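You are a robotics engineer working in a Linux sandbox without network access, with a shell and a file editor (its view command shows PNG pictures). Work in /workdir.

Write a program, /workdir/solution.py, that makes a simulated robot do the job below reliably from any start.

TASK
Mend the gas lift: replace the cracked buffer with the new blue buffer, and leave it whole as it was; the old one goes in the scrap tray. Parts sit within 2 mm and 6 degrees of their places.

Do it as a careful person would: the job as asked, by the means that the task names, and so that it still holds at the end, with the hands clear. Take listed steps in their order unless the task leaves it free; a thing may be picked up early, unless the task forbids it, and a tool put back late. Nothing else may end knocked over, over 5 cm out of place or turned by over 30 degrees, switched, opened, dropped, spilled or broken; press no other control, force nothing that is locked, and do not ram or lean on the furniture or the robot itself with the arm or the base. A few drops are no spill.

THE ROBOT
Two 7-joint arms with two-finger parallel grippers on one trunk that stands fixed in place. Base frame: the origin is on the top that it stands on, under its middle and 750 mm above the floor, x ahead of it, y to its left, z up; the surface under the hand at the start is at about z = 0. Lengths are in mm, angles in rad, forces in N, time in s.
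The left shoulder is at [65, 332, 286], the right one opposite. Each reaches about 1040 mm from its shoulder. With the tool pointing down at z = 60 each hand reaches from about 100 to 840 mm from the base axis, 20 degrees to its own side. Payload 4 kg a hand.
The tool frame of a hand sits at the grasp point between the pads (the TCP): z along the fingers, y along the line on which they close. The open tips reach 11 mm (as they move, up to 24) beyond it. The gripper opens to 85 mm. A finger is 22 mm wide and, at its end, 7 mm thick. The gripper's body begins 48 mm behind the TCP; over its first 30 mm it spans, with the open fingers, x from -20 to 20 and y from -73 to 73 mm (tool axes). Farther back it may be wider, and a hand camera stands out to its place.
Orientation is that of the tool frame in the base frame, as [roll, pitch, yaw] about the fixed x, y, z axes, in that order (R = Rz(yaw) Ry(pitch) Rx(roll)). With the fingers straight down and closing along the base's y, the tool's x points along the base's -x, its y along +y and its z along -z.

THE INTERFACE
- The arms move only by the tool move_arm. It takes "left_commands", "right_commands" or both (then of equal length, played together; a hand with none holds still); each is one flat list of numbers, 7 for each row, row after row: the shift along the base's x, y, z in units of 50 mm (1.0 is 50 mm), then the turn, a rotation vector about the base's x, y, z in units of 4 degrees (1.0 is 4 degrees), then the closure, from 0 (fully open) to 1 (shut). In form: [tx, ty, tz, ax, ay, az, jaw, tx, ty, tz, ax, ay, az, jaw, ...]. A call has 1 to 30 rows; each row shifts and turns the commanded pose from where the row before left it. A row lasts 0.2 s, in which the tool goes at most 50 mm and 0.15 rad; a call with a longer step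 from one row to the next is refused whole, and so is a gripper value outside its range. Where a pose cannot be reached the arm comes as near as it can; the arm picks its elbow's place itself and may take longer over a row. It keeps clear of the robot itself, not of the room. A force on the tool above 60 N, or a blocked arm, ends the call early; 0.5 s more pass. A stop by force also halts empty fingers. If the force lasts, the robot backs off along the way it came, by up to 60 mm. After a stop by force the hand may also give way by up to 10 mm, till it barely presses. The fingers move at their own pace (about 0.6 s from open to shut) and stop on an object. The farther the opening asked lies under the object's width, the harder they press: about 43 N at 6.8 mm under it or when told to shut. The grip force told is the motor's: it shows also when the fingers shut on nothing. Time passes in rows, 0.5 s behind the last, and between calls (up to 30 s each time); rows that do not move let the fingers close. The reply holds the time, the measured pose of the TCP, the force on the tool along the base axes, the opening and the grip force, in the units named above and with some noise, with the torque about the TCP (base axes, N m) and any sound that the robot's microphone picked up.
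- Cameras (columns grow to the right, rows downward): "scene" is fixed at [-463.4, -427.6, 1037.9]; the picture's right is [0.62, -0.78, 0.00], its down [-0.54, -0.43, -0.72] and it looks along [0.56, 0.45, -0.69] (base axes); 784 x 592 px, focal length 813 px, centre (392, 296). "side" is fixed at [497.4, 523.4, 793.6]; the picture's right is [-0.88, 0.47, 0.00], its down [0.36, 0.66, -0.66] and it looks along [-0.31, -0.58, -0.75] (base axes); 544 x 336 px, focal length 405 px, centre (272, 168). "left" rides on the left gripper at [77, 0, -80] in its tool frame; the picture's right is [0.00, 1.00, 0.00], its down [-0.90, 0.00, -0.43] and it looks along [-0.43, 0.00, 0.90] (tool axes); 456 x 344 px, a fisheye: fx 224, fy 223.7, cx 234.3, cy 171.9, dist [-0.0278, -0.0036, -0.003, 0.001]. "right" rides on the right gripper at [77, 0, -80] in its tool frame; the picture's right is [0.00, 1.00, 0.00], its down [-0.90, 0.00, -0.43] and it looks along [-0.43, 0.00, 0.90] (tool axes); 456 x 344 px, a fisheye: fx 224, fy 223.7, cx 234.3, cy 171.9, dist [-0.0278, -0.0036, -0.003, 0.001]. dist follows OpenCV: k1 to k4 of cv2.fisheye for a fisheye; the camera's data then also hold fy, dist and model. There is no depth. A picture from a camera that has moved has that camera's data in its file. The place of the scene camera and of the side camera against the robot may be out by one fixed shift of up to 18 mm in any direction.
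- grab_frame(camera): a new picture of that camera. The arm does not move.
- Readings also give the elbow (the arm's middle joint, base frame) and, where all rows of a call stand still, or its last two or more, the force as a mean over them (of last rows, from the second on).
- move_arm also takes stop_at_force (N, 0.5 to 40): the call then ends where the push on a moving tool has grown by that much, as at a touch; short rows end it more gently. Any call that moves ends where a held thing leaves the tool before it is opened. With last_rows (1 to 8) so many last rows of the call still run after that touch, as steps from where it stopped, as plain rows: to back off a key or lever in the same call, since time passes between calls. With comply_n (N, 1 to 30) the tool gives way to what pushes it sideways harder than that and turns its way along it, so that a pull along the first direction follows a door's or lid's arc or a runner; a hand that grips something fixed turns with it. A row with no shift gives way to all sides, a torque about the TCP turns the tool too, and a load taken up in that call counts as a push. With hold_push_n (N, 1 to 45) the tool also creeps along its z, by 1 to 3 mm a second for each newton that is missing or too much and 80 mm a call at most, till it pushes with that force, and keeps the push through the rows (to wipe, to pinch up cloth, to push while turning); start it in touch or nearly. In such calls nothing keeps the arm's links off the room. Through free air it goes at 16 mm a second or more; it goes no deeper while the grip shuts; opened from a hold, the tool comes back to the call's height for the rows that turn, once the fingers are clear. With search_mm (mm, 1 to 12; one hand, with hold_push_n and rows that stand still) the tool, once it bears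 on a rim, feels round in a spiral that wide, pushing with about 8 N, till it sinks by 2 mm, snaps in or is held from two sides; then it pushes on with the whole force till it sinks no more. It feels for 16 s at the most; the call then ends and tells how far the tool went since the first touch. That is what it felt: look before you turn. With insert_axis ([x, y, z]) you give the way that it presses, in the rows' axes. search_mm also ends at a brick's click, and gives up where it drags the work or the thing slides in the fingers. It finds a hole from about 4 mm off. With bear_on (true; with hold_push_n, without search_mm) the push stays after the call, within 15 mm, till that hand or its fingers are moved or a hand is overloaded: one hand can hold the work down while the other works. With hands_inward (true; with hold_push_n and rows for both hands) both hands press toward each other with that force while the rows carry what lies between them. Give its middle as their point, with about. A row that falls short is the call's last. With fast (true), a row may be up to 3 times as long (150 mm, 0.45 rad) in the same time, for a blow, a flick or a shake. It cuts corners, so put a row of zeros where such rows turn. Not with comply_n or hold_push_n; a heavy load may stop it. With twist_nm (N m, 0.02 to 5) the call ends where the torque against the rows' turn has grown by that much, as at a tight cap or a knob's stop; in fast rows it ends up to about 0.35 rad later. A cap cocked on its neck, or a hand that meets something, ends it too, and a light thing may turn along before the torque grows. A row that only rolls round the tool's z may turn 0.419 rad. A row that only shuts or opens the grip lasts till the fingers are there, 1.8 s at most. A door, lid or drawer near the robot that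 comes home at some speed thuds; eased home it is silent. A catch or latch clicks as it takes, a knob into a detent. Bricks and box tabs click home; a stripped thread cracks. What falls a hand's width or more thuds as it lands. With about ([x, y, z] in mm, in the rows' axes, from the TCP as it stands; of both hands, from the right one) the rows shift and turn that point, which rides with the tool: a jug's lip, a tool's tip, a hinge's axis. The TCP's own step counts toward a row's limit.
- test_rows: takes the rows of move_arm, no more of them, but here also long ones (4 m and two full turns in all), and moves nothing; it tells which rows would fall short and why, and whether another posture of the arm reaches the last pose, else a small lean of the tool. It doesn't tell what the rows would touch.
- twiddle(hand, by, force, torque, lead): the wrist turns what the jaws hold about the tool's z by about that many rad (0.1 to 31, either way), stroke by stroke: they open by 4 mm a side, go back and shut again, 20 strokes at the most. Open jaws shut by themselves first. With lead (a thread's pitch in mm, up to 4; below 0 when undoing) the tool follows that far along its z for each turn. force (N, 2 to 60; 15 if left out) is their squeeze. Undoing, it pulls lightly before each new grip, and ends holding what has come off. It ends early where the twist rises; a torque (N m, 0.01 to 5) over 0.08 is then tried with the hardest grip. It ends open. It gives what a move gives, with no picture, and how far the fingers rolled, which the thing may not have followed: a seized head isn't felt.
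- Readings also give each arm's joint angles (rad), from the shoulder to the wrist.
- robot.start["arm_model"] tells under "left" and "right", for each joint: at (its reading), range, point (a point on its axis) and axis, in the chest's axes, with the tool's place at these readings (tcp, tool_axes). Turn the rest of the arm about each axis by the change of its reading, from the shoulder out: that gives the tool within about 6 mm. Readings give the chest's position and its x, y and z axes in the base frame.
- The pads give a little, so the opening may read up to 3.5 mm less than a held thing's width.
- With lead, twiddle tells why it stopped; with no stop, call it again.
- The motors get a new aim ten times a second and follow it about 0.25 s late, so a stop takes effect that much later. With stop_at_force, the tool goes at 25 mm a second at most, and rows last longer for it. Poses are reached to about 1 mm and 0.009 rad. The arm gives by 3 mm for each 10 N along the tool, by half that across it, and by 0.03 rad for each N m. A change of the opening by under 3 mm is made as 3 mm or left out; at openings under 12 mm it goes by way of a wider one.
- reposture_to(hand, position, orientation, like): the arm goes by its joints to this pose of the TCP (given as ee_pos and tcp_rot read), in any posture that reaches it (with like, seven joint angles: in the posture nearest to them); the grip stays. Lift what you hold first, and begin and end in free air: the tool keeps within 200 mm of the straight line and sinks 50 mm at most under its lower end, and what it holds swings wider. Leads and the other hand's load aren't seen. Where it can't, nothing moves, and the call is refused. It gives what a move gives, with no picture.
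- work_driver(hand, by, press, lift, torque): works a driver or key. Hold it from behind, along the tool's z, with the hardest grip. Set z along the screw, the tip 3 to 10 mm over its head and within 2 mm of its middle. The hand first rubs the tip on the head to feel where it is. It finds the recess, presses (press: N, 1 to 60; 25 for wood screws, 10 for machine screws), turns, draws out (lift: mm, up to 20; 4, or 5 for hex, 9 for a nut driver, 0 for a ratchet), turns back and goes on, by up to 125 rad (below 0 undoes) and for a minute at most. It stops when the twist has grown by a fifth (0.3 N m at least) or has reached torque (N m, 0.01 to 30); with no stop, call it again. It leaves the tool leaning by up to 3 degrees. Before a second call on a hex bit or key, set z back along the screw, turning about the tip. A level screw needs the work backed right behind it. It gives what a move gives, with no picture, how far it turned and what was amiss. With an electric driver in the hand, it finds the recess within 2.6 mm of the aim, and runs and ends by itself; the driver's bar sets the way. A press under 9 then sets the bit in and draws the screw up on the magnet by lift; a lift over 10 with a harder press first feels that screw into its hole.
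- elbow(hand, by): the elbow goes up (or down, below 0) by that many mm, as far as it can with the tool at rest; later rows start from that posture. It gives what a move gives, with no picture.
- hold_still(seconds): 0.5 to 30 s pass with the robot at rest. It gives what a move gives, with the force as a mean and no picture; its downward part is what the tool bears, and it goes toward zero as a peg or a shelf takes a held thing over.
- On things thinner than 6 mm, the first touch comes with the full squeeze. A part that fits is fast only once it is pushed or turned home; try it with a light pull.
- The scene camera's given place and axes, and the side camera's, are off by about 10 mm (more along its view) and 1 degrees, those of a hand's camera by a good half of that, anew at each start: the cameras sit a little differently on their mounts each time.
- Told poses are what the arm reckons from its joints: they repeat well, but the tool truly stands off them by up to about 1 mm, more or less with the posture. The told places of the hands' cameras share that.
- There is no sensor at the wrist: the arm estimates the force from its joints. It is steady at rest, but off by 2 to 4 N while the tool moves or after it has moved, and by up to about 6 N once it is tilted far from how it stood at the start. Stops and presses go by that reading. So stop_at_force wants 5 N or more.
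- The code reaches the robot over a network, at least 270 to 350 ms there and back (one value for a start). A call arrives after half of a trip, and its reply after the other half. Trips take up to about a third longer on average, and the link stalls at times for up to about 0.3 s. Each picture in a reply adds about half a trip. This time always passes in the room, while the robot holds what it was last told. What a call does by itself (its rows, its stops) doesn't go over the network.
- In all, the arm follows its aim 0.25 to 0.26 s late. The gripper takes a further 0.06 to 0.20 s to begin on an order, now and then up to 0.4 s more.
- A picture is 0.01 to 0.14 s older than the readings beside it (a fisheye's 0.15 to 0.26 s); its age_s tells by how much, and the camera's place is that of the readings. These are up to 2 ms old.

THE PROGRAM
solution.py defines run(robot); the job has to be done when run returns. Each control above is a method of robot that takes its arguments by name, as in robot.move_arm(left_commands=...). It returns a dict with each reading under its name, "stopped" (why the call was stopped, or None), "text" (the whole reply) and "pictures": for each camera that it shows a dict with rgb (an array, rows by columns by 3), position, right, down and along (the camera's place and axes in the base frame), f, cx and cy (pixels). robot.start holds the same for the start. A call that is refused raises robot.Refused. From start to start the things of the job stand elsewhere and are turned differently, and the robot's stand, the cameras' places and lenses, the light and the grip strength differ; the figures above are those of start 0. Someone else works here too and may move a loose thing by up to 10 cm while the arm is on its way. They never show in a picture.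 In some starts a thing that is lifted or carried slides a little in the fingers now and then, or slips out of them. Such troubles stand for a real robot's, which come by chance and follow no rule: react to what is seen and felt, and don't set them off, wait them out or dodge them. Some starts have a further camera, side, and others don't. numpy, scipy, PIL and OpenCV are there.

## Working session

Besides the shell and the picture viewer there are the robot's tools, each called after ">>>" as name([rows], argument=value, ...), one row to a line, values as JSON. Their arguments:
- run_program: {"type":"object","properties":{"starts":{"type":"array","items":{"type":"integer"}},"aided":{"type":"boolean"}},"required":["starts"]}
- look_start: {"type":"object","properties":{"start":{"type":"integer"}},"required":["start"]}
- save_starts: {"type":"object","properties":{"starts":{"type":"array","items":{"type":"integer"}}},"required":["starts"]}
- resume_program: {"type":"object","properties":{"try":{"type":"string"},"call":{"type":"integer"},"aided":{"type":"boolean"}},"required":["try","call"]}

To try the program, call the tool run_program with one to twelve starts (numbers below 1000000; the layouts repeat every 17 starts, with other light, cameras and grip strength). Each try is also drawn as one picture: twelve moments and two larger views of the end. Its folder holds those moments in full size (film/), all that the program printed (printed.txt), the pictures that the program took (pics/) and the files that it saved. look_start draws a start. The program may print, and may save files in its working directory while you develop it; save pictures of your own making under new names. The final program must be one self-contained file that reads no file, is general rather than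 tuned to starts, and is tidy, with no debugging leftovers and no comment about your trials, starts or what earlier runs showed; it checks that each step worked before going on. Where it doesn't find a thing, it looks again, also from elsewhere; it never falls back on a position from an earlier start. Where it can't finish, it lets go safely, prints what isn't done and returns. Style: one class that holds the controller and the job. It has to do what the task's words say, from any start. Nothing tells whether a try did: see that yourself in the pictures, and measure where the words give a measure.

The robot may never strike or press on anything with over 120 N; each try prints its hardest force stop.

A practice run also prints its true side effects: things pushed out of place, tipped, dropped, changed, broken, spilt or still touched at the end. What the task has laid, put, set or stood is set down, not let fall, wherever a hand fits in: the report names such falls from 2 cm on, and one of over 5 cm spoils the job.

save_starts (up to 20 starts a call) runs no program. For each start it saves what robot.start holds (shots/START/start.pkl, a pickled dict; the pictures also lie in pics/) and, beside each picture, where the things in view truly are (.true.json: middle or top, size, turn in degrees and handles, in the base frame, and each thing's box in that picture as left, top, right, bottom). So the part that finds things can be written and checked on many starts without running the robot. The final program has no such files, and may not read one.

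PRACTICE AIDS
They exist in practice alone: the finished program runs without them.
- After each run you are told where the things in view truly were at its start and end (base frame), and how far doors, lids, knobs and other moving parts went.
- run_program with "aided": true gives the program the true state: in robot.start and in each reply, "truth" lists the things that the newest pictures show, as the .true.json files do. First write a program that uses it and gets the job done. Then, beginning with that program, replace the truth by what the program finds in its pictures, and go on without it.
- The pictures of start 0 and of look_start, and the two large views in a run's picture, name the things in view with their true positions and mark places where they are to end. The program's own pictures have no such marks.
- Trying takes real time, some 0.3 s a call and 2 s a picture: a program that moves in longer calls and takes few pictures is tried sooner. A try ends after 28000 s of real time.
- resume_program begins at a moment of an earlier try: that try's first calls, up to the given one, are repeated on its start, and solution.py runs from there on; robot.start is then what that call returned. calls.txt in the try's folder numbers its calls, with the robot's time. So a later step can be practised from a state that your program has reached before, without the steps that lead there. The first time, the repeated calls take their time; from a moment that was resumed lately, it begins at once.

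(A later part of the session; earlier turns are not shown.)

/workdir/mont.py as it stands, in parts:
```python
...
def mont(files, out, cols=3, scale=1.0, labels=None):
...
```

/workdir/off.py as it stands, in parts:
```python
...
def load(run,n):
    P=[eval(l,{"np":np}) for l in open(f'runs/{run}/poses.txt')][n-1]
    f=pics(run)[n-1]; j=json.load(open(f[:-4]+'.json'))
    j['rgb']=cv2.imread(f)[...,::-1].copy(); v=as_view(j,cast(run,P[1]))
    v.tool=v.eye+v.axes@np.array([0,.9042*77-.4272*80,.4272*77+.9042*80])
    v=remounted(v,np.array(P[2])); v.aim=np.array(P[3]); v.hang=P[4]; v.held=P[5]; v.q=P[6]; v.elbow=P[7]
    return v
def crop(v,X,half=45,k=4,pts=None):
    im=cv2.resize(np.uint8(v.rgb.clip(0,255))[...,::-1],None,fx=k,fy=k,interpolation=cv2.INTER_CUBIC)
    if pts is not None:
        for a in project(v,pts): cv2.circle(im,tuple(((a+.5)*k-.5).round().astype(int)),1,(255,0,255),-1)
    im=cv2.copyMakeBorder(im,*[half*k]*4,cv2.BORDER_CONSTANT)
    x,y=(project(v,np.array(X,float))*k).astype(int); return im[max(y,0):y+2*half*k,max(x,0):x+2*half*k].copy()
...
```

```bash
cd /workdir && sed -n 1110,1440p core.py; cat devtail.py
```

```text
        things = self.obstacles(but)
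        return (np.linalg.norm(things[:, :2] - xy, axis=1) - things[:, 2]).min()

    def free_pegs(self, part):
        """The pegs with room for a part round them."""
        return [peg for peg in self.pegs if all(
            np.linalg.norm(self.where(peg) - self.where(other.site)) > other.radius + part.radius + 6
            for other in self.loose_parts() if other is not part)]

    def parking(self, part):
        """Free places where a part can wait: pegs for washers, the table for the tube, else the bare board.

        The greasy washer may cling inside the tube and drop when that is set down. So the tube is first stood
        over the cap, whose top catches the washer where the fingers can get round it.
        """
        if self.is_tipped(part):
            return self.free_table(part)
        if part is self.old_buffer:
            return [self.ground(self.tray.pose[:2])]
        if part is self.tube:
            catcher = self.cap.site
            if self.is_seat(self.greasy_washer.site) and catcher and not part.stray and (
                    self.room(self.where(catcher), self.cap) > part.radius + 3):
                return [self.site(catcher.base, self.where(catcher), catcher.z, catcher.z + self.cap.height + 2)]
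            return self.free_table(part)
        if part.colour == 'steel' or part is self.pair:
            return self.free_pegs(part)
        cells = self.board.pose[:2] + grid((0, 0), 70, 5).reshape(-1, 2) @ spin(self.board.pose[2]).T
        rooms = np.array([self.room(xy) for xy in cells])
        costs = [self.strain(np.r_[xy, 35, self.work_yaw, 0], 150 if part is self.cap else 40) + .2 * max(42 - room, 0)
                 + 50 * (room < part.radius + 7) + 50 * (part is self.cap and room < 31)
                 for xy, room in zip(cells, rooms)]
        return self.best_of(self.board, BOARD_TOP, 40, cells, costs)

    def free_table(self, part):
        cells, free = self.table.cells, self.table.bare.copy()
        for slab in self.slabs:
            free[beyond(slab, cells) < 0] = False
        for other in self.loose_parts():
            free[np.linalg.norm(cells - self.where(other.site), axis=-1) < 50] &= other is part and self.is_tipped(part)
        room, headroom = (field[::4, ::4].ravel() for field in (distances(free), self.table.headroom))
        cells = cells[::4, ::4].reshape(-1, 2)[room > 50]
        cramped = (np.maximum(95 - room, 0) + 1.5 * np.maximum(125 - headroom, 0))[room > 50]
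        posts = np.array([self.shoulder[:2], self.other_shoulder[:2], (0, 0)])
        costs = [self.strain(np.r_[xy, FINGER, self.work_yaw, 0], 300) + .05 * lack
                 + .03 * max(240 - np.linalg.norm(xy - posts, axis=1).min(), 0)
                 + .003 * np.linalg.norm(xy - self.stand.pose[:2]) for xy, lack in zip(cells, cramped)]
        return self.best_of(None, 0., 70, cells, costs)

    def best_of(self, base, z, apart, cells, costs):
        """Sites at the cheapest few cells that lie well apart."""
        chosen = []
        for index in np.argsort(costs):
            if len(chosen) < 3 and costs[index] < min(costs) + 4 and all(
                    np.linalg.norm(cells[index] - xy) > apart for xy in chosen):
                chosen.append(cells[index])
        self.dev('sites', np.array(chosen), min(costs))  #D
        return [self.site(base, xy, z) for xy in chosen]

    # Handling

    def look_at(self, site):
        """A view from above a site. It is an error if the thing that bears the site has been moved."""
        view, expected = self.look(), self.where(site)
        if site.base and not (self.track(site.base, view) and np.linalg.norm(self.where(site) - expected) < 25):
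            raise RuntimeError(f'the {site.base.name} is not where it was')
        return view

    def pick(self, part, pose):
        """Grips a part and lifts it. A flat washer often escapes; it is then left for another try."""
        width, flat = self.grip_at(part, pose).width, self.is_flat(part, part.site)
        self.opening = self.opening_for(width)
        self.travel(pose + self.lift_at(part, part.site) * RISE, part.stray)
        view = self.look() if part.stray else self.look_at(part.site)
        site, part.leads = part.site, [part.site]
        if not self.is_tipped(part):
            site = part.site = self.sight(part, site, view)
        if site is None:
            raise RuntimeError(f'the {part.name} is not where it was')
        pose = self.grasp_pose(part, *pose[3:])
        offset = [0, np.median(self.jaw_middles)]
        above = np.r_[pose[:2] + (self.aim - np.r_[view.tool, 0, 0])[:2] - spin(pose[3]) @ offset, self.aim[2:]]
        self.play(self.steps([above - 8 * RISE], 10))
        if self.feel_down(pose[2] - 3 * flat, [pose[2] - 2 * (not flat)]):
            if self.aim[2] > pose[2] + 3:
                part.site = part.site if site.pinned else None
                raise RuntimeError(f'something is in the way of the {part.name}')
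            self.play([self.aim + (-1 if flat else 1.3) * RISE])
        self.set_jaws(*np.repeat(width + np.array([3, -1, -5] if flat else [6, 2.5, -1, -7]),
                                 [2, 2, 4] if flat else [2, 2, 3, 4]))
        self.dev('grip', part.name, self.read('width'), self.read('finger_force'), self.read('force'), self.read('ee_pos') - pose[:3], offset)  #D
        too_wide = self.read('width') > width + 1.5
        if too_wide or self.read('width') < max(width - 3.5, self.opening + 2):
            if flat:
                self.set_jaws(*[self.opening_for(width)] * 3)
                self.move(above, stride=10)
                return
            part.trim = np.clip(part.trim + (.9 if too_wide else -.9), -1.8, 1.8)
            part.site = part.site if site.pinned else None
            raise RuntimeError(f'the {part.name} was not gripped')
        self.grip = self.grip_at(part, np.r_[pose[:2], self.aim[2:]])
        self.held, self.hang, part.site, part.leads = part, self.aim[2] - site.z, None, [site]
        self.lift(part, site)

    def lift(self, part, site):
        """Lifts the gripped part off its site. If the cracked buffer clings to it, it is set back for another try."""
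        start = self.aim
        self.play(self.steps([start + 16 * RISE], 1 if part is self.cap else 2))
        self.dev('lifted', self.read('force'), self.read('ee_pos') - self.aim[:3])  #D
        on_buffer = site.z == self.lower_washer.seat and self.is_seat(self.old_buffer.site)
        if on_buffer and part.effort < PATIENCE / 4 and not self.buffer_stays():
            self.feel_down(start[2] - 4, [start[2]])
            self.let_go()
            part.site = site
        self.move(start + self.lift_at(part, site) * RISE, stride=12)

    def buffer_stays(self):
        """Whether the foot of the cracked buffer still shows at its seat, on the camera's side."""
        self.move(self.aim)
        view, buffer = self.look(), self.old_buffer
        foot = self.where(buffer.site) - .8 * buffer.radius * heading(self.aim[3] + np.linspace(-.5, .5, 9))
        self.dev('foot', colour_share(view, buffer.colour, project(view, at_height(foot[None], buffer.seat + 2))))  #D
        return colour_share(view, buffer.colour, project(view, at_height(foot[None], buffer.seat + 2))) > .4

    def in_hand(self, view):
        """Where the held part is between the fingers, how far it has ridden up, and whether it sits as gripped.

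        Seen from the camera, riding up looks like a shift ahead. The fingers hardly shift what they close on.
        """
        part, turn, z = self.held, spin(self.aim[3]), view.tool[2] - self.hang
        gripped = (view.tool + tool_axes(self.aim) @ self.grip.middle)[:2]
        if self.is_tipped(part):
            return gripped, 0, False
        xy, score = match_rims(view, gripped, z, part.rims, 9)
        along, across = (xy - gripped) @ turn
        self.dev('in hand', part.name, along, across, score, self.read('width'))  #D
        if score < .17 or abs(across) > 3.2 or along < -2.6:
            return gripped, 0, False
        self.jaw_middles.append(across)
        ahead = np.clip(along, -.8, .8)
        return gripped + turn @ [ahead, np.median(self.jaw_middles)], (along - ahead) * bool(part.bore), along < 3.5

    def put(self, part, site, pose):
        pose = self.put_pose(part, self.grip, site, *pose[3:])
        self.hang, part.leads = pose[2] - site.z, [site, *part.leads[:1]]
        self.travel(pose + self.lift_at(part, site) * RISE, self.is_tipped(part))
        view = self.look_at(site)
        xy, ridden, true_grip = self.in_hand(view)
        if self.is_seat(site) and not true_grip:
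            raise RuntimeError(f'the {part.name} has slid in the fingers')
        pose[:3] = *(self.where(site) + view.tool[:2] - xy), pose[2] - ridden
        self.hang -= ridden
        self.play(self.steps([pose + (self.aim[2] - pose[2] - 8) * RISE], 10))
        if site.pinned:
            self.thread(part, site, pose)
        elif not self.feel_down(pose[2] - 12, [pose[2]]) or self.aim[2] > pose[2] + (7 if true_grip else 16):
            raise RuntimeError(f'the {part.name} did not come down on free ground')
        self.let_go()
        doubtful = not site.pinned and (part.stray or not true_grip)
        part.site, part.leads, part.stray = site, [site], False
        washer = self.greasy_washer
        if part is self.tube and not site.pinned and self.is_seat(washer.site):
            under = self.site(site.base, self.where(site), site.z + self.cap.height * bool(site.top))
            washer.site, washer.leads = None, [under, washer.site]
        self.move(self.aim + self.lift_at(part, site) * RISE, stride=12)
        part.site = None if doubtful else self.sight(part, site, self.look_at(site))

    def thread(self, part, site, pose):
        """Lowers the held part over the rod or a peg, down to the pose, feeling for the hole where it catches."""
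        entry = site.top + self.hang - (125 if part is self.tube else 0)
        slack = 3 if self.is_seat(site) else 4.5
        for attempt in range(3):
            if attempt:
                self.press(8, search_mm=4, insert_axis=[0, 0, -1])
            if self.aim[2] > pose[2] + slack:
                self.feel_down(pose[2] - 8, [entry, pose[2]])
            short = self.read('ee_pos')[2] - pose[2]
            self.dev('down', attempt, short, self.aim[2] - entry, self.read('force'))  #D
            if -5 < short < slack:
                return
            if short < 0:
                break
        raise RuntimeError(f'the {part.name} did not go down to its place')

    def let_go(self):
        self.held, self.hang = None, FINGER
        self.set_jaws(*np.repeat([self.grip.width + 3, self.opening_for(self.grip.width)], 3))

    def carry(self, part, targets):
        """Brings a part, which may be in the hand already, to the handiest of the targets."""
        target, start, end = self.plan(part, targets)
        if not self.held:
            self.heard = []
            self.pick(part, start)
        if self.held:
            self.put(part, target, end)

    def cap_is_fast(self):
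        return [sound for sound in self.heard if sound != 'thud'][-1:] == ['snap']

    def press_cap(self):
        """Presses the cap home with the shut fingers. If it won't snap, it is taken off to be set on anew."""
        site = self.cap.site
        poses = [self.grasp_pose(self.cap, yaw, 0) for yaw in self.yaws(12)]
        yaw = self.easiest(self.cap, site, 0, poses, self.work_yaw)[0][1][3]
        top = site.z + self.cap.height + FINGER
        self.opening = 0.
        self.travel(np.r_[self.where(site), top + HOVER, yaw, 0])
        self.look_at(site)
        self.move(np.r_[self.where(site), top + 12, yaw, 0], stride=10)
        for _ in range(2):
            if not self.cap_is_fast() and self.feel_down(top - 6, [top, top + 1]):
                self.dev('cap top', self.aim[2] - top)  #D
                self.press(45)
                self.dev('pressed', self.aim[2] - top, self.read('force'))  #D
                self.move(np.r_[self.where(site), top + 12, yaw, 0], stride=10)
        self.move(np.r_[self.where(site), top + HOVER, yaw, 0], stride=10)
        if not self.cap_is_fast():
            self.carry(self.cap, self.parking(self.cap))
            raise RuntimeError('the cap did not snap home')

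    def back_off(self):
        """Rises clear of everything after a mishap, and looks where the stand, the board and the tray are."""
        if not self.held:
            self.set_jaws(*[min(self.opening + 18, FULL_OPENING)] * 4)
        over_rod = np.linalg.norm(self.aim[:2] - self.stand.pose[:2]) < 60
        pose = np.r_[self.aim[:2], ROD_TOP + HOVER + self.hang if over_rod else CRUISE[0], self.aim[3:]]
        while not over_rod and pose[2] > self.aim[2] + 40 and not self.reachable([pose]):
            pose[2] -= 30
        if pose[2] > self.aim[2]:
            self.move(pose, stride=12)
        if not self.held and self.can_travel(self.home):
            self.travel(self.home)
        view = self.look()
        for thing in self.slabs:
            self.track(thing, view)

    # The job

    def to_fit(self):
        """The parts that still have to go on the rod, from the bottom up."""
        return [part for part in self.parts[::-1] if part is not self.old_buffer and not self.is_seat(part.site)]

    def next_step(self):
        """The part to see to next and what to do with it, from where all parts are; None when all is done."""
        def bring(part, targets):
            return part, lambda: self.carry(part, targets(part))

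        if self.held:
            return bring(self.held, self.parking)
        if self.covers(self.tube, self.greasy_washer):
            return bring(self.tube, self.free_table)
        for part in (self.tube, *sorted(self.parts, key=lambda part: part.effort)):
            if part.site is None:
                return part, lambda: self.find(part)
            if part.stray:
                return bring(part, self.parking)
        if self.old_buffer.site.base is not self.tray:
            return bring(next(part for part in self.parts if self.is_seat(part.site) or part is self.old_buffer),
                         self.parking)
        for part in self.to_fit():
            return bring(part, lambda _: [self.seat(part)])
        return None if self.cap_is_fast() else (self.cap, self.press_cap)

    def prepare(self):
        self.survey()
        self.choose_arm()
        for shift in (0, 15, -15):
            try:
                self.calibrate(shift)
                self.map_board()
                return
            except RuntimeError as mishap:
                print(f'Looking again because {mishap}.')
        raise RuntimeError('the things of the job could not be made out')

    def mend(self):
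        shaken = False
        while step := self.next_step():
            part, action = step
            part.effort += 1
            if part.effort > PATIENCE:
                raise RuntimeError(f'all tries with the {part.name} have failed')
            try:
                if shaken:
                    shaken = False
                    self.back_off()
                else:
                    action()
            except (RuntimeError, self.robot.Refused) as mishap:
                self.dev('MISHAP', mishap, self.read('width'), self.aim)  #D
                self.robot.grab_frame(camera=self.hand); self.dev_picture()  #D
                print(f'Trying again because {mishap}.')
                part.effort += 2
                part.stray |= part is self.held
                shaken = True
        self.move(self.aim + 40 * RISE)

    def give_up(self):
        """Sets down what is held, wherever the hand is, and rises clear."""
        try:
            if self.held:
                self.feel_down(self.hang - 5, [self.hang])
                self.let_go()
            self.back_off()
        except (RuntimeError, self.robot.Refused) as trouble:
            print(f'The hand may not be clear: {trouble}.')

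    def left_to_do(self):
        jobs = ['put the cracked buffer in the scrap tray'] * (
            self.old_buffer.site is None or self.old_buffer.site.base is not self.tray)
        jobs += [f'fit the {part.name}' for part in self.to_fit()]
        return ', '.join(jobs or ['press the cap home'])

    def run(self):
        try:
            self.prepare()
            self.mend()
            print('The gas lift is mended.')
        except (RuntimeError, self.robot.Refused) as trouble:
            if self.rod:
                self.give_up()
            print(f'Stopped because {trouble}. Not done: {self.left_to_do()}.')


def run(robot):
    GasLiftRepair(robot).run()

import pickle
np.set_printoptions(precision=2, suppress=True, linewidth=200)
class _Counting:
    def __init__(self, robot):
        self.inner, self.calls, self.start, self.Refused = robot, 0, robot.start, robot.Refused
    def __getattr__(self, name):
        def call(**kw):
            self.calls += 1
            return getattr(self.inner, name)(**kw)
        return call
class _Dev(GasLiftRepair):
    n = 0
    def __init__(self, robot):
        super().__init__(_Counting(robot))
    def dev(self, *a):
        def f(x):
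            if isinstance(x, (float, np.floating)): return '%.2f' % x
            if isinstance(x, np.ndarray): return '[' + ' '.join('%.2f' % v for v in x.ravel()) + ']'
            if isinstance(x, tuple): return ' '.join(f(v) for v in x)
            if isinstance(x, dict): return ' '.join(k + ' ' + f(v) for k, v in x.items())
            return str(x)
        with open('log.txt', 'a') as o: o.write('%.0f c%d p%d ' % (self.reading['time_s'], self.robot.calls, self.n) + ' '.join(f(x) for x in a) + '\n')
    def dev_picture(self):
        self.n += 1
        with open('poses.txt', 'a') as o: o.write(repr((self.n, self.hand, self.mount.tolist(), self.aim.tolist(), float(self.hang), self.held.name if self.held else None, self.read('joint angles'), self.read('elbow'))) + '\n')
    def dev_text(self):
        for l in self.reading['text'].split('\n'):
            if not l.startswith(('left_', 'right_', 'chest', 'time_s', 'left joints', 'right joints', 'stops so far')) and 'as much as was asked' not in l and l.strip(): self.dev('TEXT', l[:160])
    def dev_save(self):
        if not getattr(self, 'saved', False):
            pickle.dump(({k: v for k, v in dict(self.robot.start).items() if k != 'pictures'}, self.views), open('first.pkl', 'wb'))
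            self.saved = True
        with open('states.pkl', 'ab') as o:
            pickle.dump((self.robot.calls, {k: (dict(v) if k == 'reading' else v) for k, v in vars(self).items() if k not in ('robot', 'views', 'saved', 'n', 'until', 'holds', 'table')}), o)
    def next_step(self):
        self.dev_save(); step = super().next_step()
        self.dev('STEP', step[0].name if step else None)
        return step
    def truth(self, *names):
        r = self.robot.grab_frame(camera=self.hand); self.dev_picture()
        return [(t['name'], t.get('centre'), t.get('tilt')) for t in r.get('truth', []) if any(n in t['name'] for n in names)]
def resume(robot, folder, call, cls=None):
    cls = cls or _Dev; j = cls.__new__(cls); j.robot = _Counting(robot); j.robot.calls = call
    j.robot.start, j.views = pickle.load(open(f'/workdir/runs/{folder}/first.pkl', 'rb'))
    with open(f'/workdir/runs/{folder}/states.pkl', 'rb') as f:
        while True:
            c, state = pickle.load(f)
            if c == call: break
    vars(j).update(state)
    return upgrade(j)
def run(robot):
    j = _Dev(robot); j.run(); j.dev('END')
def upgrade(j):
    """Bring a state pickled by an older version up to date."""
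    j.slabs = j.stand, j.board, j.tray
    for slab, floor in zip(j.slabs, (PLATE_TOP, BOARD_TOP, TRAY_FLOOR)): slab.floor = floor
    j.random = np.random.default_rng(0); j.grip = getattr(j, 'grip', None)
    for p in j.parts:
        for k, v in dict(axis=UP, stray=False, effort=0, bore=PARTS.get(p.name,(0,0,5.))[2]).items(): vars(p).setdefault(k, v)
    if not hasattr(j, 'pair'):
        j.bearing, j.lower_washer = j.parts[4:6]; j.pair = j.stacked(j.bearing, j.lower_washer)
        if j.is_seat(j.bearing.site) and j.is_seat(j.lower_washer.site): j.parts[4:6] = [j.pair]
    if not hasattr(j, 'home'): j.home = np.r_[j.stand.pose[:2], 265, j.work_yaw, 0]
    if not getattr(j, 'table', None): j.map_table()
    return j
```

```bash
cd /workdir && cat off.py t29h.py ds.py pdrop.py p18.py p18h.py p19.py lg.sh edlib.py; ls runs | tail -30
```

```text
import glob, json, importlib.util, numpy as np, cv2, ast
from mont import mont
np.set_printoptions(precision=2, suppress=True, linewidth=200)
from core import *
def pics(run):
    F=sorted((f for f in glob.glob(f'runs/{run}/pics/*.png') if not f.split('/')[-1].startswith('000')),key=lambda f:int(f.split('/')[-1].split('_')[0]))
    return F
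import functools
@functools.lru_cache(None)
def cast(run,cam): return colour_cast({'rgb':cv2.imread(f'runs/{run}/pics/000_{cam}.png')[...,::-1]})
def parts(): return {n:GasLiftRepair.part(n,*d) for n,d in PARTS.items()}
def load(run,n):
    P=[eval(l,{"np":np}) for l in open(f'runs/{run}/poses.txt')][n-1]
    f=pics(run)[n-1]; j=json.load(open(f[:-4]+'.json'))
    j['rgb']=cv2.imread(f)[...,::-1].copy(); v=as_view(j,cast(run,P[1]))
    v.tool=v.eye+v.axes@np.array([0,.9042*77-.4272*80,.4272*77+.9042*80])
    v=remounted(v,np.array(P[2])); v.aim=np.array(P[3]); v.hang=P[4]; v.held=P[5]; v.q=P[6]; v.elbow=P[7]
    return v
def crop(v,X,half=45,k=4,pts=None):
    im=cv2.resize(np.uint8(v.rgb.clip(0,255))[...,::-1],None,fx=k,fy=k,interpolation=cv2.INTER_CUBIC)
    if pts is not None:
        for a in project(v,pts): cv2.circle(im,tuple(((a+.5)*k-.5).round().astype(int)),1,(255,0,255),-1)
    im=cv2.copyMakeBorder(im,*[half*k]*4,cv2.BORDER_CONSTANT)
    x,y=(project(v,np.array(X,float))*k).astype(int); return im[max(y,0):y+2*half*k,max(x,0):x+2*half*k].copy()
def circ(xy,z,rims,n=32):
    return np.concatenate([at_height(np.array(xy)+r*heading(np.linspace(0,2*np.pi,n,endpoint=False)),z+h) for r,h,_ in rims])
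import re,pickle,glob,sys
from ds import *
def state(run,call):
    S=None
    with open(f'runs/{run}/states.pkl','rb') as f:
        try:
            while True:
                c,s=pickle.load(f)
                if c>call: break
                S=s
        except EOFError: pass
    return S
import json,pickle,re,functools
from off import *
STARTS=(0,1,2,3,4,5,7,8,10,12,15)
KIND={'blue buffer':'new buffer','cracked buffer':'cracked buffer','retaining cap':'cap','outer tube':'tube','ball bearing':'bearing','thrust washer':'top washer'}
src=open('devtail.py').read(); exec(src[src.index('def upgrade'):])
class J(GasLiftRepair):
    def dev(self,*a): pass
def job(run,call=None):
    j=J.__new__(J); start,j.views=pickle.load(open(f'runs/{run}/first.pkl','rb'))
    with open(f'runs/{run}/states.pkl','rb') as f:
        while True:
            c,S=pickle.load(f)
            if call is None or c==call: break
    vars(j).update(S); j.robot=SimpleNamespace(start=start); return upgrade(j)
def items(s):
    run=f'033_start{s}'; L=open(f'runs/{run}/log.txt').read(); out=[]
    for t in json.load(open(f'runs/{run}/truth.json')):
        ps=[int(m[0]) for m in re.findall(r'p(\d+) NEAR (.*?) \[(.*?)\]',L) if m[1]==t['name'] and np.allclose(np.array(m[2].split(),float),t['centre'])]
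        out.append((t,ps))
    return run,[int(p) for p in re.findall(r'p(\d+) FAR',L)],out
NAMES={'new buffer':'blue buffer','cracked buffer':'cracked buffer','cap':'retaining cap','tube':'outer tube','bearing':'ball bearing'}
class _Spy(_Counting):
    truth=()
    def __getattr__(self,name):
        def call(**kw):
            self.calls+=1; r=getattr(self.inner,name)(**kw)
            if name=='grab_frame': self.truth=r.get('truth',[])
            return r
        return call
class _Drop(_Dev):
    drop=None; until=None
    def spy(self):
        c=self.robot.calls; st=self.robot.start; self.robot=_Spy(self.robot.inner); self.robot.calls=c; self.robot.start=st
    def told(self,part): return [(np.round(t['centre'],1).tolist(),t['tilt']) for t in self.robot.truth if t['name']==NAMES.get(part.name,'thrust washer')]
    def examine(self,part,site):
        super().examine(part,site)
        self.dev('EXAM',part.name,self.where(site),'->',*((self.middle(part),part.axis) if part.site else (None,)),'TRUE',self.told(part))
    def wants_drop(self,part): return False
    def travel(self,goal,gently=False):
        if self.held and self.wants_drop(self.held):
            way=self.steps(self.route(self.aim,goal,self.hang),35)+[goal]*3
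            k=int(self.random.uniform(.1,.8)*len(way)); way=way[:k+5]
            if len(way)>30: self.play(way[:-30]); k-=len(way)-30; way=way[-30:]
            rows=self.rows(way)
            for r in rows[max(k-1,0):]: r[6]=1-(self.grip.width+12)/85
            self.drive(rows+[[0]*6+self.rows([self.aim])[0][6:]]*0); self.aim=way[-1].copy(); self.axes=tool_axes(self.aim); self.follow_tool()
            self.set_jaws(*[self.opening]*5); self.dev('DROP',self.held.name,way[min(k+1,len(way)-1)]); self.check_grip()
        super().travel(goal,gently)
    def next_step(self):
        if self.until and self.until(): return None
        return super().next_step()
    def settled(self): return not self.held and all(p.site and not p.stray and not self.is_tipped(p) and not self.is_flat(p,p.site) for p in self.parts)
class _P(_Drop):
    victim=None; count=0
    def wants_drop(self,part):
        if self.victim and part.name.startswith(self.victim[0]):
            self.count+=1
            return self.count==self.victim[1]
        return False
def run(robot):
    j=_P(robot); j.spy()
    key=int(abs(robot.start['pictures']['scene']['position'][0])*100+abs(robot.start['pictures']['scene']['position'][1])*10)
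    j.random=np.random.default_rng(key)
    choices=[('cap',1),('cap',2),('top washer',1),('top washer',2),('tube',1),('tube',2),('tube',3),('upper washer',1),('bearing',1),('bearing',2),('cracked',1),('new',1)]
    j.victim=choices[j.random.integers(len(choices))]
    j.dev('VICTIM',j.victim)
    j.run(); j.dev('END')
class _P(_Drop):
    victim=None; count=0
    def wants_drop(self,part):
        if self.victim and part.name.startswith(self.victim[0]):
            self.count+=1
            return self.count==self.victim[1]
        return False
def run(robot):
    j=resume(robot,'059_start53',174,_P); j.spy(); j.victim=None; j.map_table()
    try: j.mend()
    except RuntimeError as e: print(e)
    j.dev('END')
grep -v "track\|peg \[\|sites\|lifted\|STEP\|guesses\|calibration\|rod offset\| arm \| fold \|survey" $1/log.txt | sed 's/\.\([0-9]\)[0-9]/.\1/g; s/\.0\b//g' | cut -c1-${2:-200}
s=open('core.py').read()
def rep(a,b):
    global s
    assert s.count(a)==1,(s.count(a),a)
    s=s.replace(a,b)
def between(a,b,new):
    global s
    i=s.index(a); k=s.index(b,i)
    s=s[:i]+new+s[k:]
def save():
    open('core.py','w').write(s)
056_start6
056_start7
056_start9
057_start16
058_start1
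059_start43
059_start44
059_start45
059_start46
059_start47
059_start48
059_start49
059_start50
059_start51
059_start52
059_start53
059_start54
060_start53
061_start55
061_start56
061_start57
061_start58
061_start59
061_start60
061_start61
061_start62
061_start63
061_start64
061_start66
061_start68
```

```bash
cd /workdir && sh lg.sh runs/061_start63 170 | cut -c1-170 | sed -n 1,110p
```

```text
0 c0 p0 VICTIM top washer 2
71 c50 p12 shape new buffer [0.7 0.5] [492.6 -525.8 18] [0 -0 1]
71 c50 p12 EXAM new buffer [493.9 -528.6] -> [492.6 -525.8 18] [0 -0 1] TRUE [([493, -527, 18], 0)]
71 c51 p12 plan new buffer 0 [492.6 -525.8 37 -2.2 0] [538.5 -405.4 37 -1.2 0]
80 c55 p13 sight new buffer 9 [-0.3 -0.2] 0.6 1
88 c58 p13 grip new buffer 19.6 27.9 [-0.5, -0.6, -0.4] [1.3 -0.2 0.2] [0, np.float64(0)]
97 c63 p14 in hand new buffer 0.7 -0 0.3 19.6
102 c65 p14 touch [0.3]
115 c75 p16 shape new buffer [0.7 0.5] [537.7 -404.8 18] [-0 -0 1]
115 c75 p16 EXAM new buffer [538.2 -406.3] -> [537.7 -404.8 18] [-0 -0 1] TRUE [([538, -406, 18], 0)]
115 c76 p16 plan cap 0 [293.8 -298.2 225.5 -1.2 0] [478.9 -534.7 35.5 -1.2 0]
122 c79 p17 sight cap seat [0.2 -0.2] 0.4 1
130 c82 p17 grip cap 20.1 42.3 [-0.6, -0.6, 1.4] [0 0.3 -0.1] [0, np.float64(-0.04065524446408745)]
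134 c83 p17 TEXT heard: pop
142 c87 p18 in hand cap 0.4 0 0.2 20.1
147 c89 p18 touch [0.3]
152 c92 p19 sight cap 9 [-0.3 0] 0.5 1
152 c93 p19 plan top washer 0 [296.1 -300.2 216.5 -1.2 0] [457.5 -442.3 38.5 -1.2 0]
159 c96 p20 sight top washer seat [0.2 -0.7] 0.6 1
167 c99 p20 grip top washer 26 41 [0.8, -1.1, 0.7] [0.2 0 -0] [0, np.float64(0)]
177 c104 p21 in hand top washer 0.7 0.3 0.6 26
183 c106 p21 touch [-6.3 0.7]
183 c106 p21 down 0 0.7 -6.3 [0.8, -1.6, -0.1]
188 c109 p22 sight top washer 18 [-0.2 0.2] 0.4 1
188 c110 p22 plan tube 0 [296.3 -300.2 192 -1.2 0] [479.3 -533.8 136 -1.2 0]
195 c113 p23 sight tube seat [-0.2 -0.7] 0.6 1
211 c117 p23 grip tube 50 44 [-1.6, -1.2, 1] [-0.1 0 -0] [0, np.float64(0.09075104369464408)]
222 c122 p24 in hand tube 1.7 0.3 0.4 50
228 c124 p24 touch [1.1]
230 c125 p24 touch [1.1]
232 c126 p24 TEXT heard: thud
234 c128 p25 sight tube 9 [0.7 0.2] 0.5 1
234 c129 p25 plan tube 0 [480.3 -534 136 -1.2 0] [296.1 -100.3 127 -1.2 0]
238 c132 p26 sight tube 9 [0.2 0.2] 0.5 0.8
246 c135 p26 grip tube 50 44.3 [-0.3, -0.6, -0.7] [0.3 -0.6 -0.8] [0, np.float64(0.08150208738928816)]
259 c141 p27 in hand tube 1.8 1.1 0.2 50
265 c143 p27 touch [-0.6]
270 c146 p28 sight tube 0 [-0.3 2] 0.4 1
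278 c150 p29 sight upper washer 23 [-0.1 1.9] 0.2 0
278 c150 p29 not seen
278 c150 p29 EXAM upper washer [479.3 -534.1] -> None TRUE [([479, -528, 22], 81), ([456, -442, 19], 0)]
284 c154 p30 sight upper washer seat [-0.2 1.1] 0.2 0.2
284 c154 p30 lower 0.2
284 c154 p30 not seen
284 c154 p30 EXAM upper washer [296.3 -300.2] -> None TRUE [([297, -300, 181], 0), ([479, -528, 22], 81), ([456, -442, 19], 0)]
326 c190 p39 MISHAP the upper washer was not found 85.2 [453.2 -328 280 -1.2 0]
333 c197 p41 plan tube 0 [295.8 -98.3 127 -1.4 0] [256.1 39.6 127 -1.2 0]
341 c201 p42 sight tube 0 [-0.3 -0.2] 0.4 0.9
349 c204 p42 grip tube 49.1 44.7 [0.6, -0.4, 1.3] [0.3 -0.1 0.5] [0, np.float64(0.1445791485192153)]
357 c209 p43 in hand tube 0 0 0.3 49.1
362 c211 p43 touch [0.6]
370 c217 p44 sight tube 0 [-0.5 0.9] 0.5 1
370 c217 p44 EXAM tube [256.1 39.6] -> [255.6 40.5 63.5] [0 0 1] TRUE [([256, 41, 66], 0)]
376 c221 p45 sight bearing on the lower washer seat [0.7 -0.7] 0.3 0.7
376 c221 p45 EXAM bearing on the lower washer [296.2 -300.2] -> [296.2 -300.2 184] [0 0 1] TRUE [([297, -300, 181], 0), ([479, -528, 22], 81), ([456, -442, 19], 0)]
376 c222 p45 plan cap 0 [481 -535.5 35.5 -2 0] [368.1 -462 35.5 -1.2 0]
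387 c226 p46 sight cap 9 [-0.7 -1.3] 0.2 0.5
399 c229 p46 grip cap 21.2 34.1 [0.1, -1.9, 1.4] [0.2 0.2 0.2] [0, np.float64(0.08150208738928816)]
410 c234 p47 in hand cap 2.6 1.6 0.3 21.2
415 c236 p47 touch [0.4]
428 c246 p49 shape cap [0.5 0.4] [367.1 -460.7 16] [-0 -0 1]
428 c246 p49 openness 0.8 1
428 c246 p49 EXAM cap [367 -460.6] -> [367.1 -460.7 16] [-0 -0 1] TRUE [([367, -462, 16], 0)]
433 c250 p50 sight upper washer 23 [-7 -8.4] 0 0
433 c250 p50 not seen
433 c250 p50 EXAM upper washer [479.9 -534.1] -> None TRUE [([353, -452, 22], 90), ([456, -442, 19], 0)]
439 c254 p51 sight upper washer seat [0.7 0.2] 0.1 0.3
439 c254 p51 lower 0.2
439 c254 p51 not seen
439 c254 p51 EXAM upper washer [295.9 -300.1] -> None TRUE [([297, -300, 181], 0), ([456, -442, 19], 0)]
482 c290 p60 MISHAP the upper washer was not found 85.2 [181.1 -207.1 280 -1.2 0]
488 c297 p62 plan tube 0 [255.6 40.5 127 -1.7 0] [296.1 -100.3 127 -1.2 0]
498 c301 p63 sight tube 0 [-1.1 -0.5] 0.4 0.9
506 c304 p63 grip tube 49.1 44.5 [1.4, -0.4, 3.2] [0.6 -0.2 0.8] [0, np.float64(0.1445791485192153)]
513 c309 p64 in hand tube 0 0.1 0.3 49.1
519 c311 p64 touch [0.5]
526 c317 p65 sight tube 0 [-0.3 0] 0.5 1
526 c317 p65 EXAM tube [296.1 -100.3] -> [295.8 -100.3 63.5] [0 0 1] TRUE [([297, -100, 66], 0)]
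531 c321 p66 sight bearing on the lower washer seat [0.9 -0.7] 0.3 0.7
531 c321 p66 EXAM bearing on the lower washer [296.1 -299.9] -> [296.1 -299.9 184] [0 0 1] TRUE [([297, -300, 181], 0), ([456, -442, 19], 0)]
537 c325 p67 sight upper washer 23 [5.7 3.2] 0 0
537 c325 p67 not seen
537 c325 p67 EXAM upper washer [481.2 -535.2] -> None TRUE [([353, -452, 22], 90), ([456, -442, 19], 0)]
544 c329 p68 sight upper washer seat [1.3 -1.1] 0.2 0.3
544 c329 p68 lower 0.2
544 c329 p68 not seen
544 c329 p68 EXAM upper washer [296.1 -300] -> None TRUE [([297, -300, 181], 0), ([456, -442, 19], 0)]
578 c367 p75 MISHAP a place to look at is out of reach 85.2 [166.1 -470.4 280 -1.8 0]
596 c377 p78 sight upper washer 23 [2.1 -1] 0 0
596 c377 p78 not seen
596 c377 p78 EXAM upper washer [481.4 -535.6] -> None TRUE [([353, -452, 22], 90), ([456, -442, 19], 0)]
603 c381 p79 sight upper washer seat [-0.5 1.1] 0.2 0.2
603 c381 p79 lower 0.2
603 c381 p79 not seen
603 c381 p79 EXAM upper washer [296.1 -300.1] -> None TRUE [([297, -300, 181], 0), ([456, -442, 19], 0)]
650 c417 p88 MISHAP the upper washer was not found 85.2 [160 -474.9 280 -1.8 0]
658 c424 p90 plan tube 0 [295.8 -100.3 127 -1.9 0] [296.1 39.6 127 -1.2 0]
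668 c428 p91 sight tube 0 [-0.9 -0.5] 0.4 0.6
676 c431 p91 grip tube 49.6 43.3 [2.4, -0.4, 1.2] [0.3 -0.1 0.6] [0, np.float64(0.1614630916676872)]
683 c435 p91 TEXT stopped in row 13 (right hand): the held thing left the tool; the commanded pose is now the measured one
683 c435 p91 MISHAP the tube slipped out of the fingers 43.2 [296.1 34.1 165.7 -1.2 0]
701 c447 p94 sight tube 0 [0 1.3] 0.1 0.7
701 c447 p94 not seen
709 c455 p96 shape tube [0.5 0.2 0.3] [296.3 3.3 63.5] [-0 -0 1]
709 c455 p96 openness 0.4 1
709 c455 p96 EXAM tube [296.1 39.6] -> [296.3 3.3 63.5] [-0 -0 1] TRUE [([298, 2, 66], 0)]
709 c456 p96 plan tube 0 [296.3 3.3 127 -1.6 0] [316.1 -120.3 127 -1.2 0]
717 c460 p97 sight tube 0 [0.3 -2] 0.4 0.9
725 c463 p97 grip tube 50 43.8 [1.1, 0.1, 1.8] [-0 -0.2 -0] [0, np.float64(0.1614630916676872)]
732 c468 p98 in hand tube 0.5 0.3 0.2 50
```

```bash
cd /workdir && grep -h "EXAM" runs/061_start64/log.txt | cut -c1-200 | head -12; echo; grep -h "EXAM" runs/061_start55/log.txt | cut -c1-200 | head -14; echo;  grep -h "EXAM" runs/061_start59/log.txt | cut -c1-200 | head -14; echo; grep -h "EXAM" runs/056_start1/log.txt | cut -c1-200 | head -8; cat mont.py
```

```text
128 c74 p15 EXAM top washer [181.83 106.02] -> None TRUE [([187.0, 110.0, 21.0], 61)]
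142 c82 p17 EXAM top washer [181.78 105.69] -> None TRUE [([187.0, 110.0, 21.0], 61)]
193 c124 p28 EXAM top washer [180.87 109.04] -> None TRUE [([187.0, 110.0, 21.0], 61)]
206 c132 p30 EXAM top washer [181.00 109.29] -> None TRUE [([187.0, 110.0, 21.0], 61)]
222 c144 p33 EXAM top washer [161.73 330.48] -> None TRUE [([187.0, 110.0, 21.0], 61)]
268 c178 p42 EXAM top washer [180.32 108.65] -> None TRUE [([187.0, 110.0, 21.0], 61)]
281 c186 p44 EXAM top washer [180.41 108.55] -> None TRUE [([187.0, 110.0, 21.0], 61)]
339 c228 p55 EXAM top washer [180.38 108.62] -> None TRUE [([187.0, 110.0, 21.0], 61)]
352 c236 p57 EXAM top washer [180.29 108.43] -> None TRUE [([187.0, 110.0, 21.0], 61)]
409 c278 p68 EXAM top washer [180.37 108.63] -> None TRUE [([187.0, 110.0, 21.0], 61)]
423 c286 p70 EXAM top washer [180.44 108.62] -> None TRUE [([187.0, 110.0, 21.0], 61)]
479 c328 p81 EXAM top washer [180.23 108.76] -> None TRUE [([187.0, 110.0, 21.0], 61)]

205 c107 p21 EXAM upper washer [569.46 -335.81] -> [568.81 -335.16 24.00] [0.00 0.00 1.00] TRUE [([568.0, -335.0, 24.0], 0), ([440.0, -309.0, 19.0], 0)]
254 c131 p26 EXAM bearing on the lower washer [520.40 -392.96] -> None TRUE [([519.0, -386.0, 18.0], 42), ([566.0, -337.0, 24.0], 0), ([438.0, -311.0, 19.0], 0)]
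268 c139 p28 EXAM bearing [527.18 -364.30] -> [524.73 -365.80 12.00] [0.00 0.00 1.00] TRUE [([525.0, -365.0, 12.0], 0)]
272 c143 p29 EXAM lower washer [520.52 -393.26] -> None TRUE [([519.0, -386.0, 18.0], 42), ([566.0, -337.0, 24.0], 0), ([438.0, -311.0, 19.0], 0)]
291 c155 p32 EXAM lower washer [311.48 -126.60] -> None TRUE [([519.0, -386.0, 18.0], 42), ([438.0, -311.0, 19.0], 0)]
374 c211 p44 EXAM tube [309.92 -287.28] -> [309.37 -285.03 63.50] [0.00 0.00 1.00] TRUE [([309.0, -284.0, 66.0], 0)]
422 c235 p48 EXAM bearing [431.01 -355.59] -> [430.81 -355.24 12.00] [0.00 0.00 1.00] TRUE [([431.0, -354.0, 12.0], 0)]
428 c239 p49 EXAM lower washer [520.60 -393.15] -> None TRUE [([520.0, -386.0, 18.0], 41), ([566.0, -337.0, 24.0], 0), ([438.0, -311.0, 19.0], 0)]
445 c251 p52 EXAM lower washer [520.80 -393.00] -> None TRUE [([520.0, -386.0, 18.0], 41), ([566.0, -337.0, 24.0], 0), ([438.0, -311.0, 19.0], 0)]
529 c306 p64 EXAM tube [289.92 -447.28] -> [290.27 -445.38 63.50] [0.00 0.00 1.00] TRUE [([290.0, -445.0, 66.0], 0)]
568 c327 p67 EXAM bearing [384.11 -349.68] -> [384.51 -348.78 12.00] [0.00 0.00 1.00] TRUE [([384.0, -348.0, 12.0], 0)]
573 c331 p68 EXAM lower washer [520.54 -393.33] -> None TRUE [([520.0, -386.0, 18.0], 41), ([566.0, -337.0, 24.0], 0), ([438.0, -311.0, 19.0], 0)]
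590 c343 p71 EXAM lower washer [520.80 -393.36] -> None TRUE [([520.0, -386.0, 18.0], 41), ([566.0, -337.0, 24.0], 0), ([438.0, -311.0, 19.0], 0)]
618 c363 p76 EXAM lower washer [529.98 -385.71] -> None TRUE [([520.0, -386.0, 18.0], 41), ([566.0, -337.0, 24.0], 0), ([438.0, -311.0, 19.0], 0)]

206 c108 p21 EXAM upper washer [227.77 -139.99] -> [227.47 -140.84 24.00] [0.00 0.00 1.00] TRUE [([227.0, -141.0, 24.0], 0), ([294.0, -30.0, 19.0], 0)]
357 c184 p35 EXAM bearing on the lower washer [347.85 111.00] -> None TRUE [([355.0, 18.0, 1.0], 0), ([227.0, -141.0, 24.0], 0), ([294.0, -30.0, 19.0], 0)]
363 c188 p36 EXAM bearing on the lower washer [358.34 -32.02] -> None TRUE [([355.0, 18.0, 1.0], 0), ([227.0, -141.0, 24.0], 0), ([294.0, -30.0, 19.0], 0)]
374 c196 p38 EXAM bearing [355.46 20.90] -> [358.61 21.10 3.00] [0.00 0.00 1.00] TRUE [([358.0, 21.0, 5.0], 0)]
380 c200 p39 EXAM lower washer [347.74 110.91] -> None TRUE [([355.0, 18.0, 1.0], 0), ([227.0, -141.0, 24.0], 0), ([294.0, -30.0, 19.0], 0)]
385 c204 p40 EXAM lower washer [358.60 -32.19] -> None TRUE [([355.0, 18.0, 1.0], 0), ([227.0, -141.0, 24.0], 0), ([294.0, -30.0, 19.0], 0)]
478 c267 p54 EXAM tube [506.92 -129.35] -> [505.07 -129.15 63.50] [0.00 0.00 1.00] TRUE [([505.0, -129.0, 66.0], 0)]
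515 c287 p58 EXAM bearing [358.61 21.10] -> [358.26 20.90 3.00] [0.00 0.00 1.00] TRUE [([358.0, 21.0, 5.0], 0)]
520 c291 p59 EXAM lower washer [347.62 111.08] -> None TRUE [([355.0, 18.0, 1.0], 0), ([227.0, -141.0, 24.0], 0), ([294.0, -30.0, 19.0], 0)]
526 c295 p60 EXAM lower washer [358.36 -32.14] -> None TRUE [([355.0, 18.0, 1.0], 0), ([227.0, -141.0, 24.0], 0), ([294.0, -30.0, 19.0], 0)]
621 c358 p74 EXAM tube [186.92 130.65] -> [184.47 130.85 63.50] [0.00 0.00 1.00] TRUE [([184.0, 131.0, 66.0], 0)]
660 c378 p78 EXAM bearing [358.26 20.90] -> [359.01 21.85 3.00] [0.00 0.00 1.00] TRUE [([358.0, 21.0, 5.0], 0)]
665 c382 p79 EXAM lower washer [347.83 110.72] -> None TRUE [([355.0, 18.0, 1.0], 0), ([227.0, -141.0, 24.0], 0), ([294.0, -30.0, 19.0], 0)]
671 c386 p80 EXAM lower washer [358.45 -32.01] -> None TRUE [([355.0, 18.0, 1.0], 0), ([227.0, -141.0, 24.0], 0), ([294.0, -30.0, 19.0], 0)]

126 c75 p15 EXAM top washer [330.83 -288.39] -> None TRUE [([296.0, -269.0, 10.0], 180)]
132 c79 p16 EXAM top washer [326.16 -82.04] -> None TRUE [([296.0, -269.0, 10.0], 180)]
156 c99 p21 EXAM top washer [294.42 -270.72] -> [295.62 -269.32 10.00] [0.00 0.00 1.00] TRUE [([296.0, -269.0, 10.0], 180)]
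266 c157 p32 EXAM tube [303.13 -261.46] -> [329.39 -333.07 40.04] [0.58 -0.81 0.10] TRUE [([334.0, -339.0, 34.0], 90)]
349 c200 p39 EXAM tube [165.88 -102.76] -> [160.32 -104.64 44.17] [-0.70 -0.64 -0.32] TRUE [([161.0, -109.0, 24.0], 90)]
410 c237 p47 EXAM tube [160.32 -104.64] -> [159.91 -107.32 40.13] [-0.73 -0.64 0.25] TRUE [([158.0, -107.0, 24.0], 90)]
483 c276 p55 EXAM tube [159.91 -107.32] -> [161.14 -107.01 25.00] [-0.75 -0.66 -0.00] TRUE [([160.0, -108.0, 24.0], 90)]
534 c299 p58 EXAM tube [365.88 77.24] -> [364.58 76.69 63.50] [0.00 0.00 1.00] TRUE [([365.0, 78.0, 66.0], 2)]
import sys, cv2, numpy as np
def mont(files, out, cols=3, scale=1.0, labels=None):
    ims=[cv2.imread(f) if isinstance(f,str) else f for f in files]
    ims=[cv2.resize(i,None,fx=scale,fy=scale,interpolation=cv2.INTER_CUBIC if scale>1 else cv2.INTER_AREA) for i in ims]
    h=max(i.shape[0] for i in ims); w=max(i.shape[1] for i in ims)
    rows=(len(ims)+cols-1)//cols
    M=np.zeros((rows*h,cols*w,3),np.uint8)
    for k,i in enumerate(ims):
        r,c=divmod(k,cols)
        M[r*h:r*h+i.shape[0],c*w:c*w+i.shape[1]]=i
        l=labels[k] if labels else (files[k][-28:] if isinstance(files[k],str) else str(k))
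        cv2.putText(M,l,(c*w+3,r*h+14),0,0.45,(0,255,255),1)
    cv2.imwrite(out,M)
if __name__=='__main__':
    mont(sys.argv[4:],sys.argv[1],int(sys.argv[2]),float(sys.argv[3]))
```

```bash
cd /workdir && cat > t50.py <<'E'
from off import *
C=[('061_start63',29,(479,-528,22)),('061_start63',50,(353,-452,22)),('061_start63',48,(353,-452,22)),('061_start63',49,(353,-452,22)),
('061_start64',15,(187,110,21)),('061_start64',28,(187,110,21)),('061_start55',26,(519,-386,18)),('061_start55',49,(519,-386,18)),('061_start55',76,(519,-386,18)),
('061_start59',38,(355,18,1)),('061_start59',58,(355,18,1)),('061_start63',30+3,(479,-528,22))]
mont([crop(load(r,n),X,half=40,k=4) for r,n,X in C],'v/a.png',4,labels=[f'{r[-2:]} p{n}' for r,n,X in C])
E
python3 t50.py
```

```text
(no output)
```

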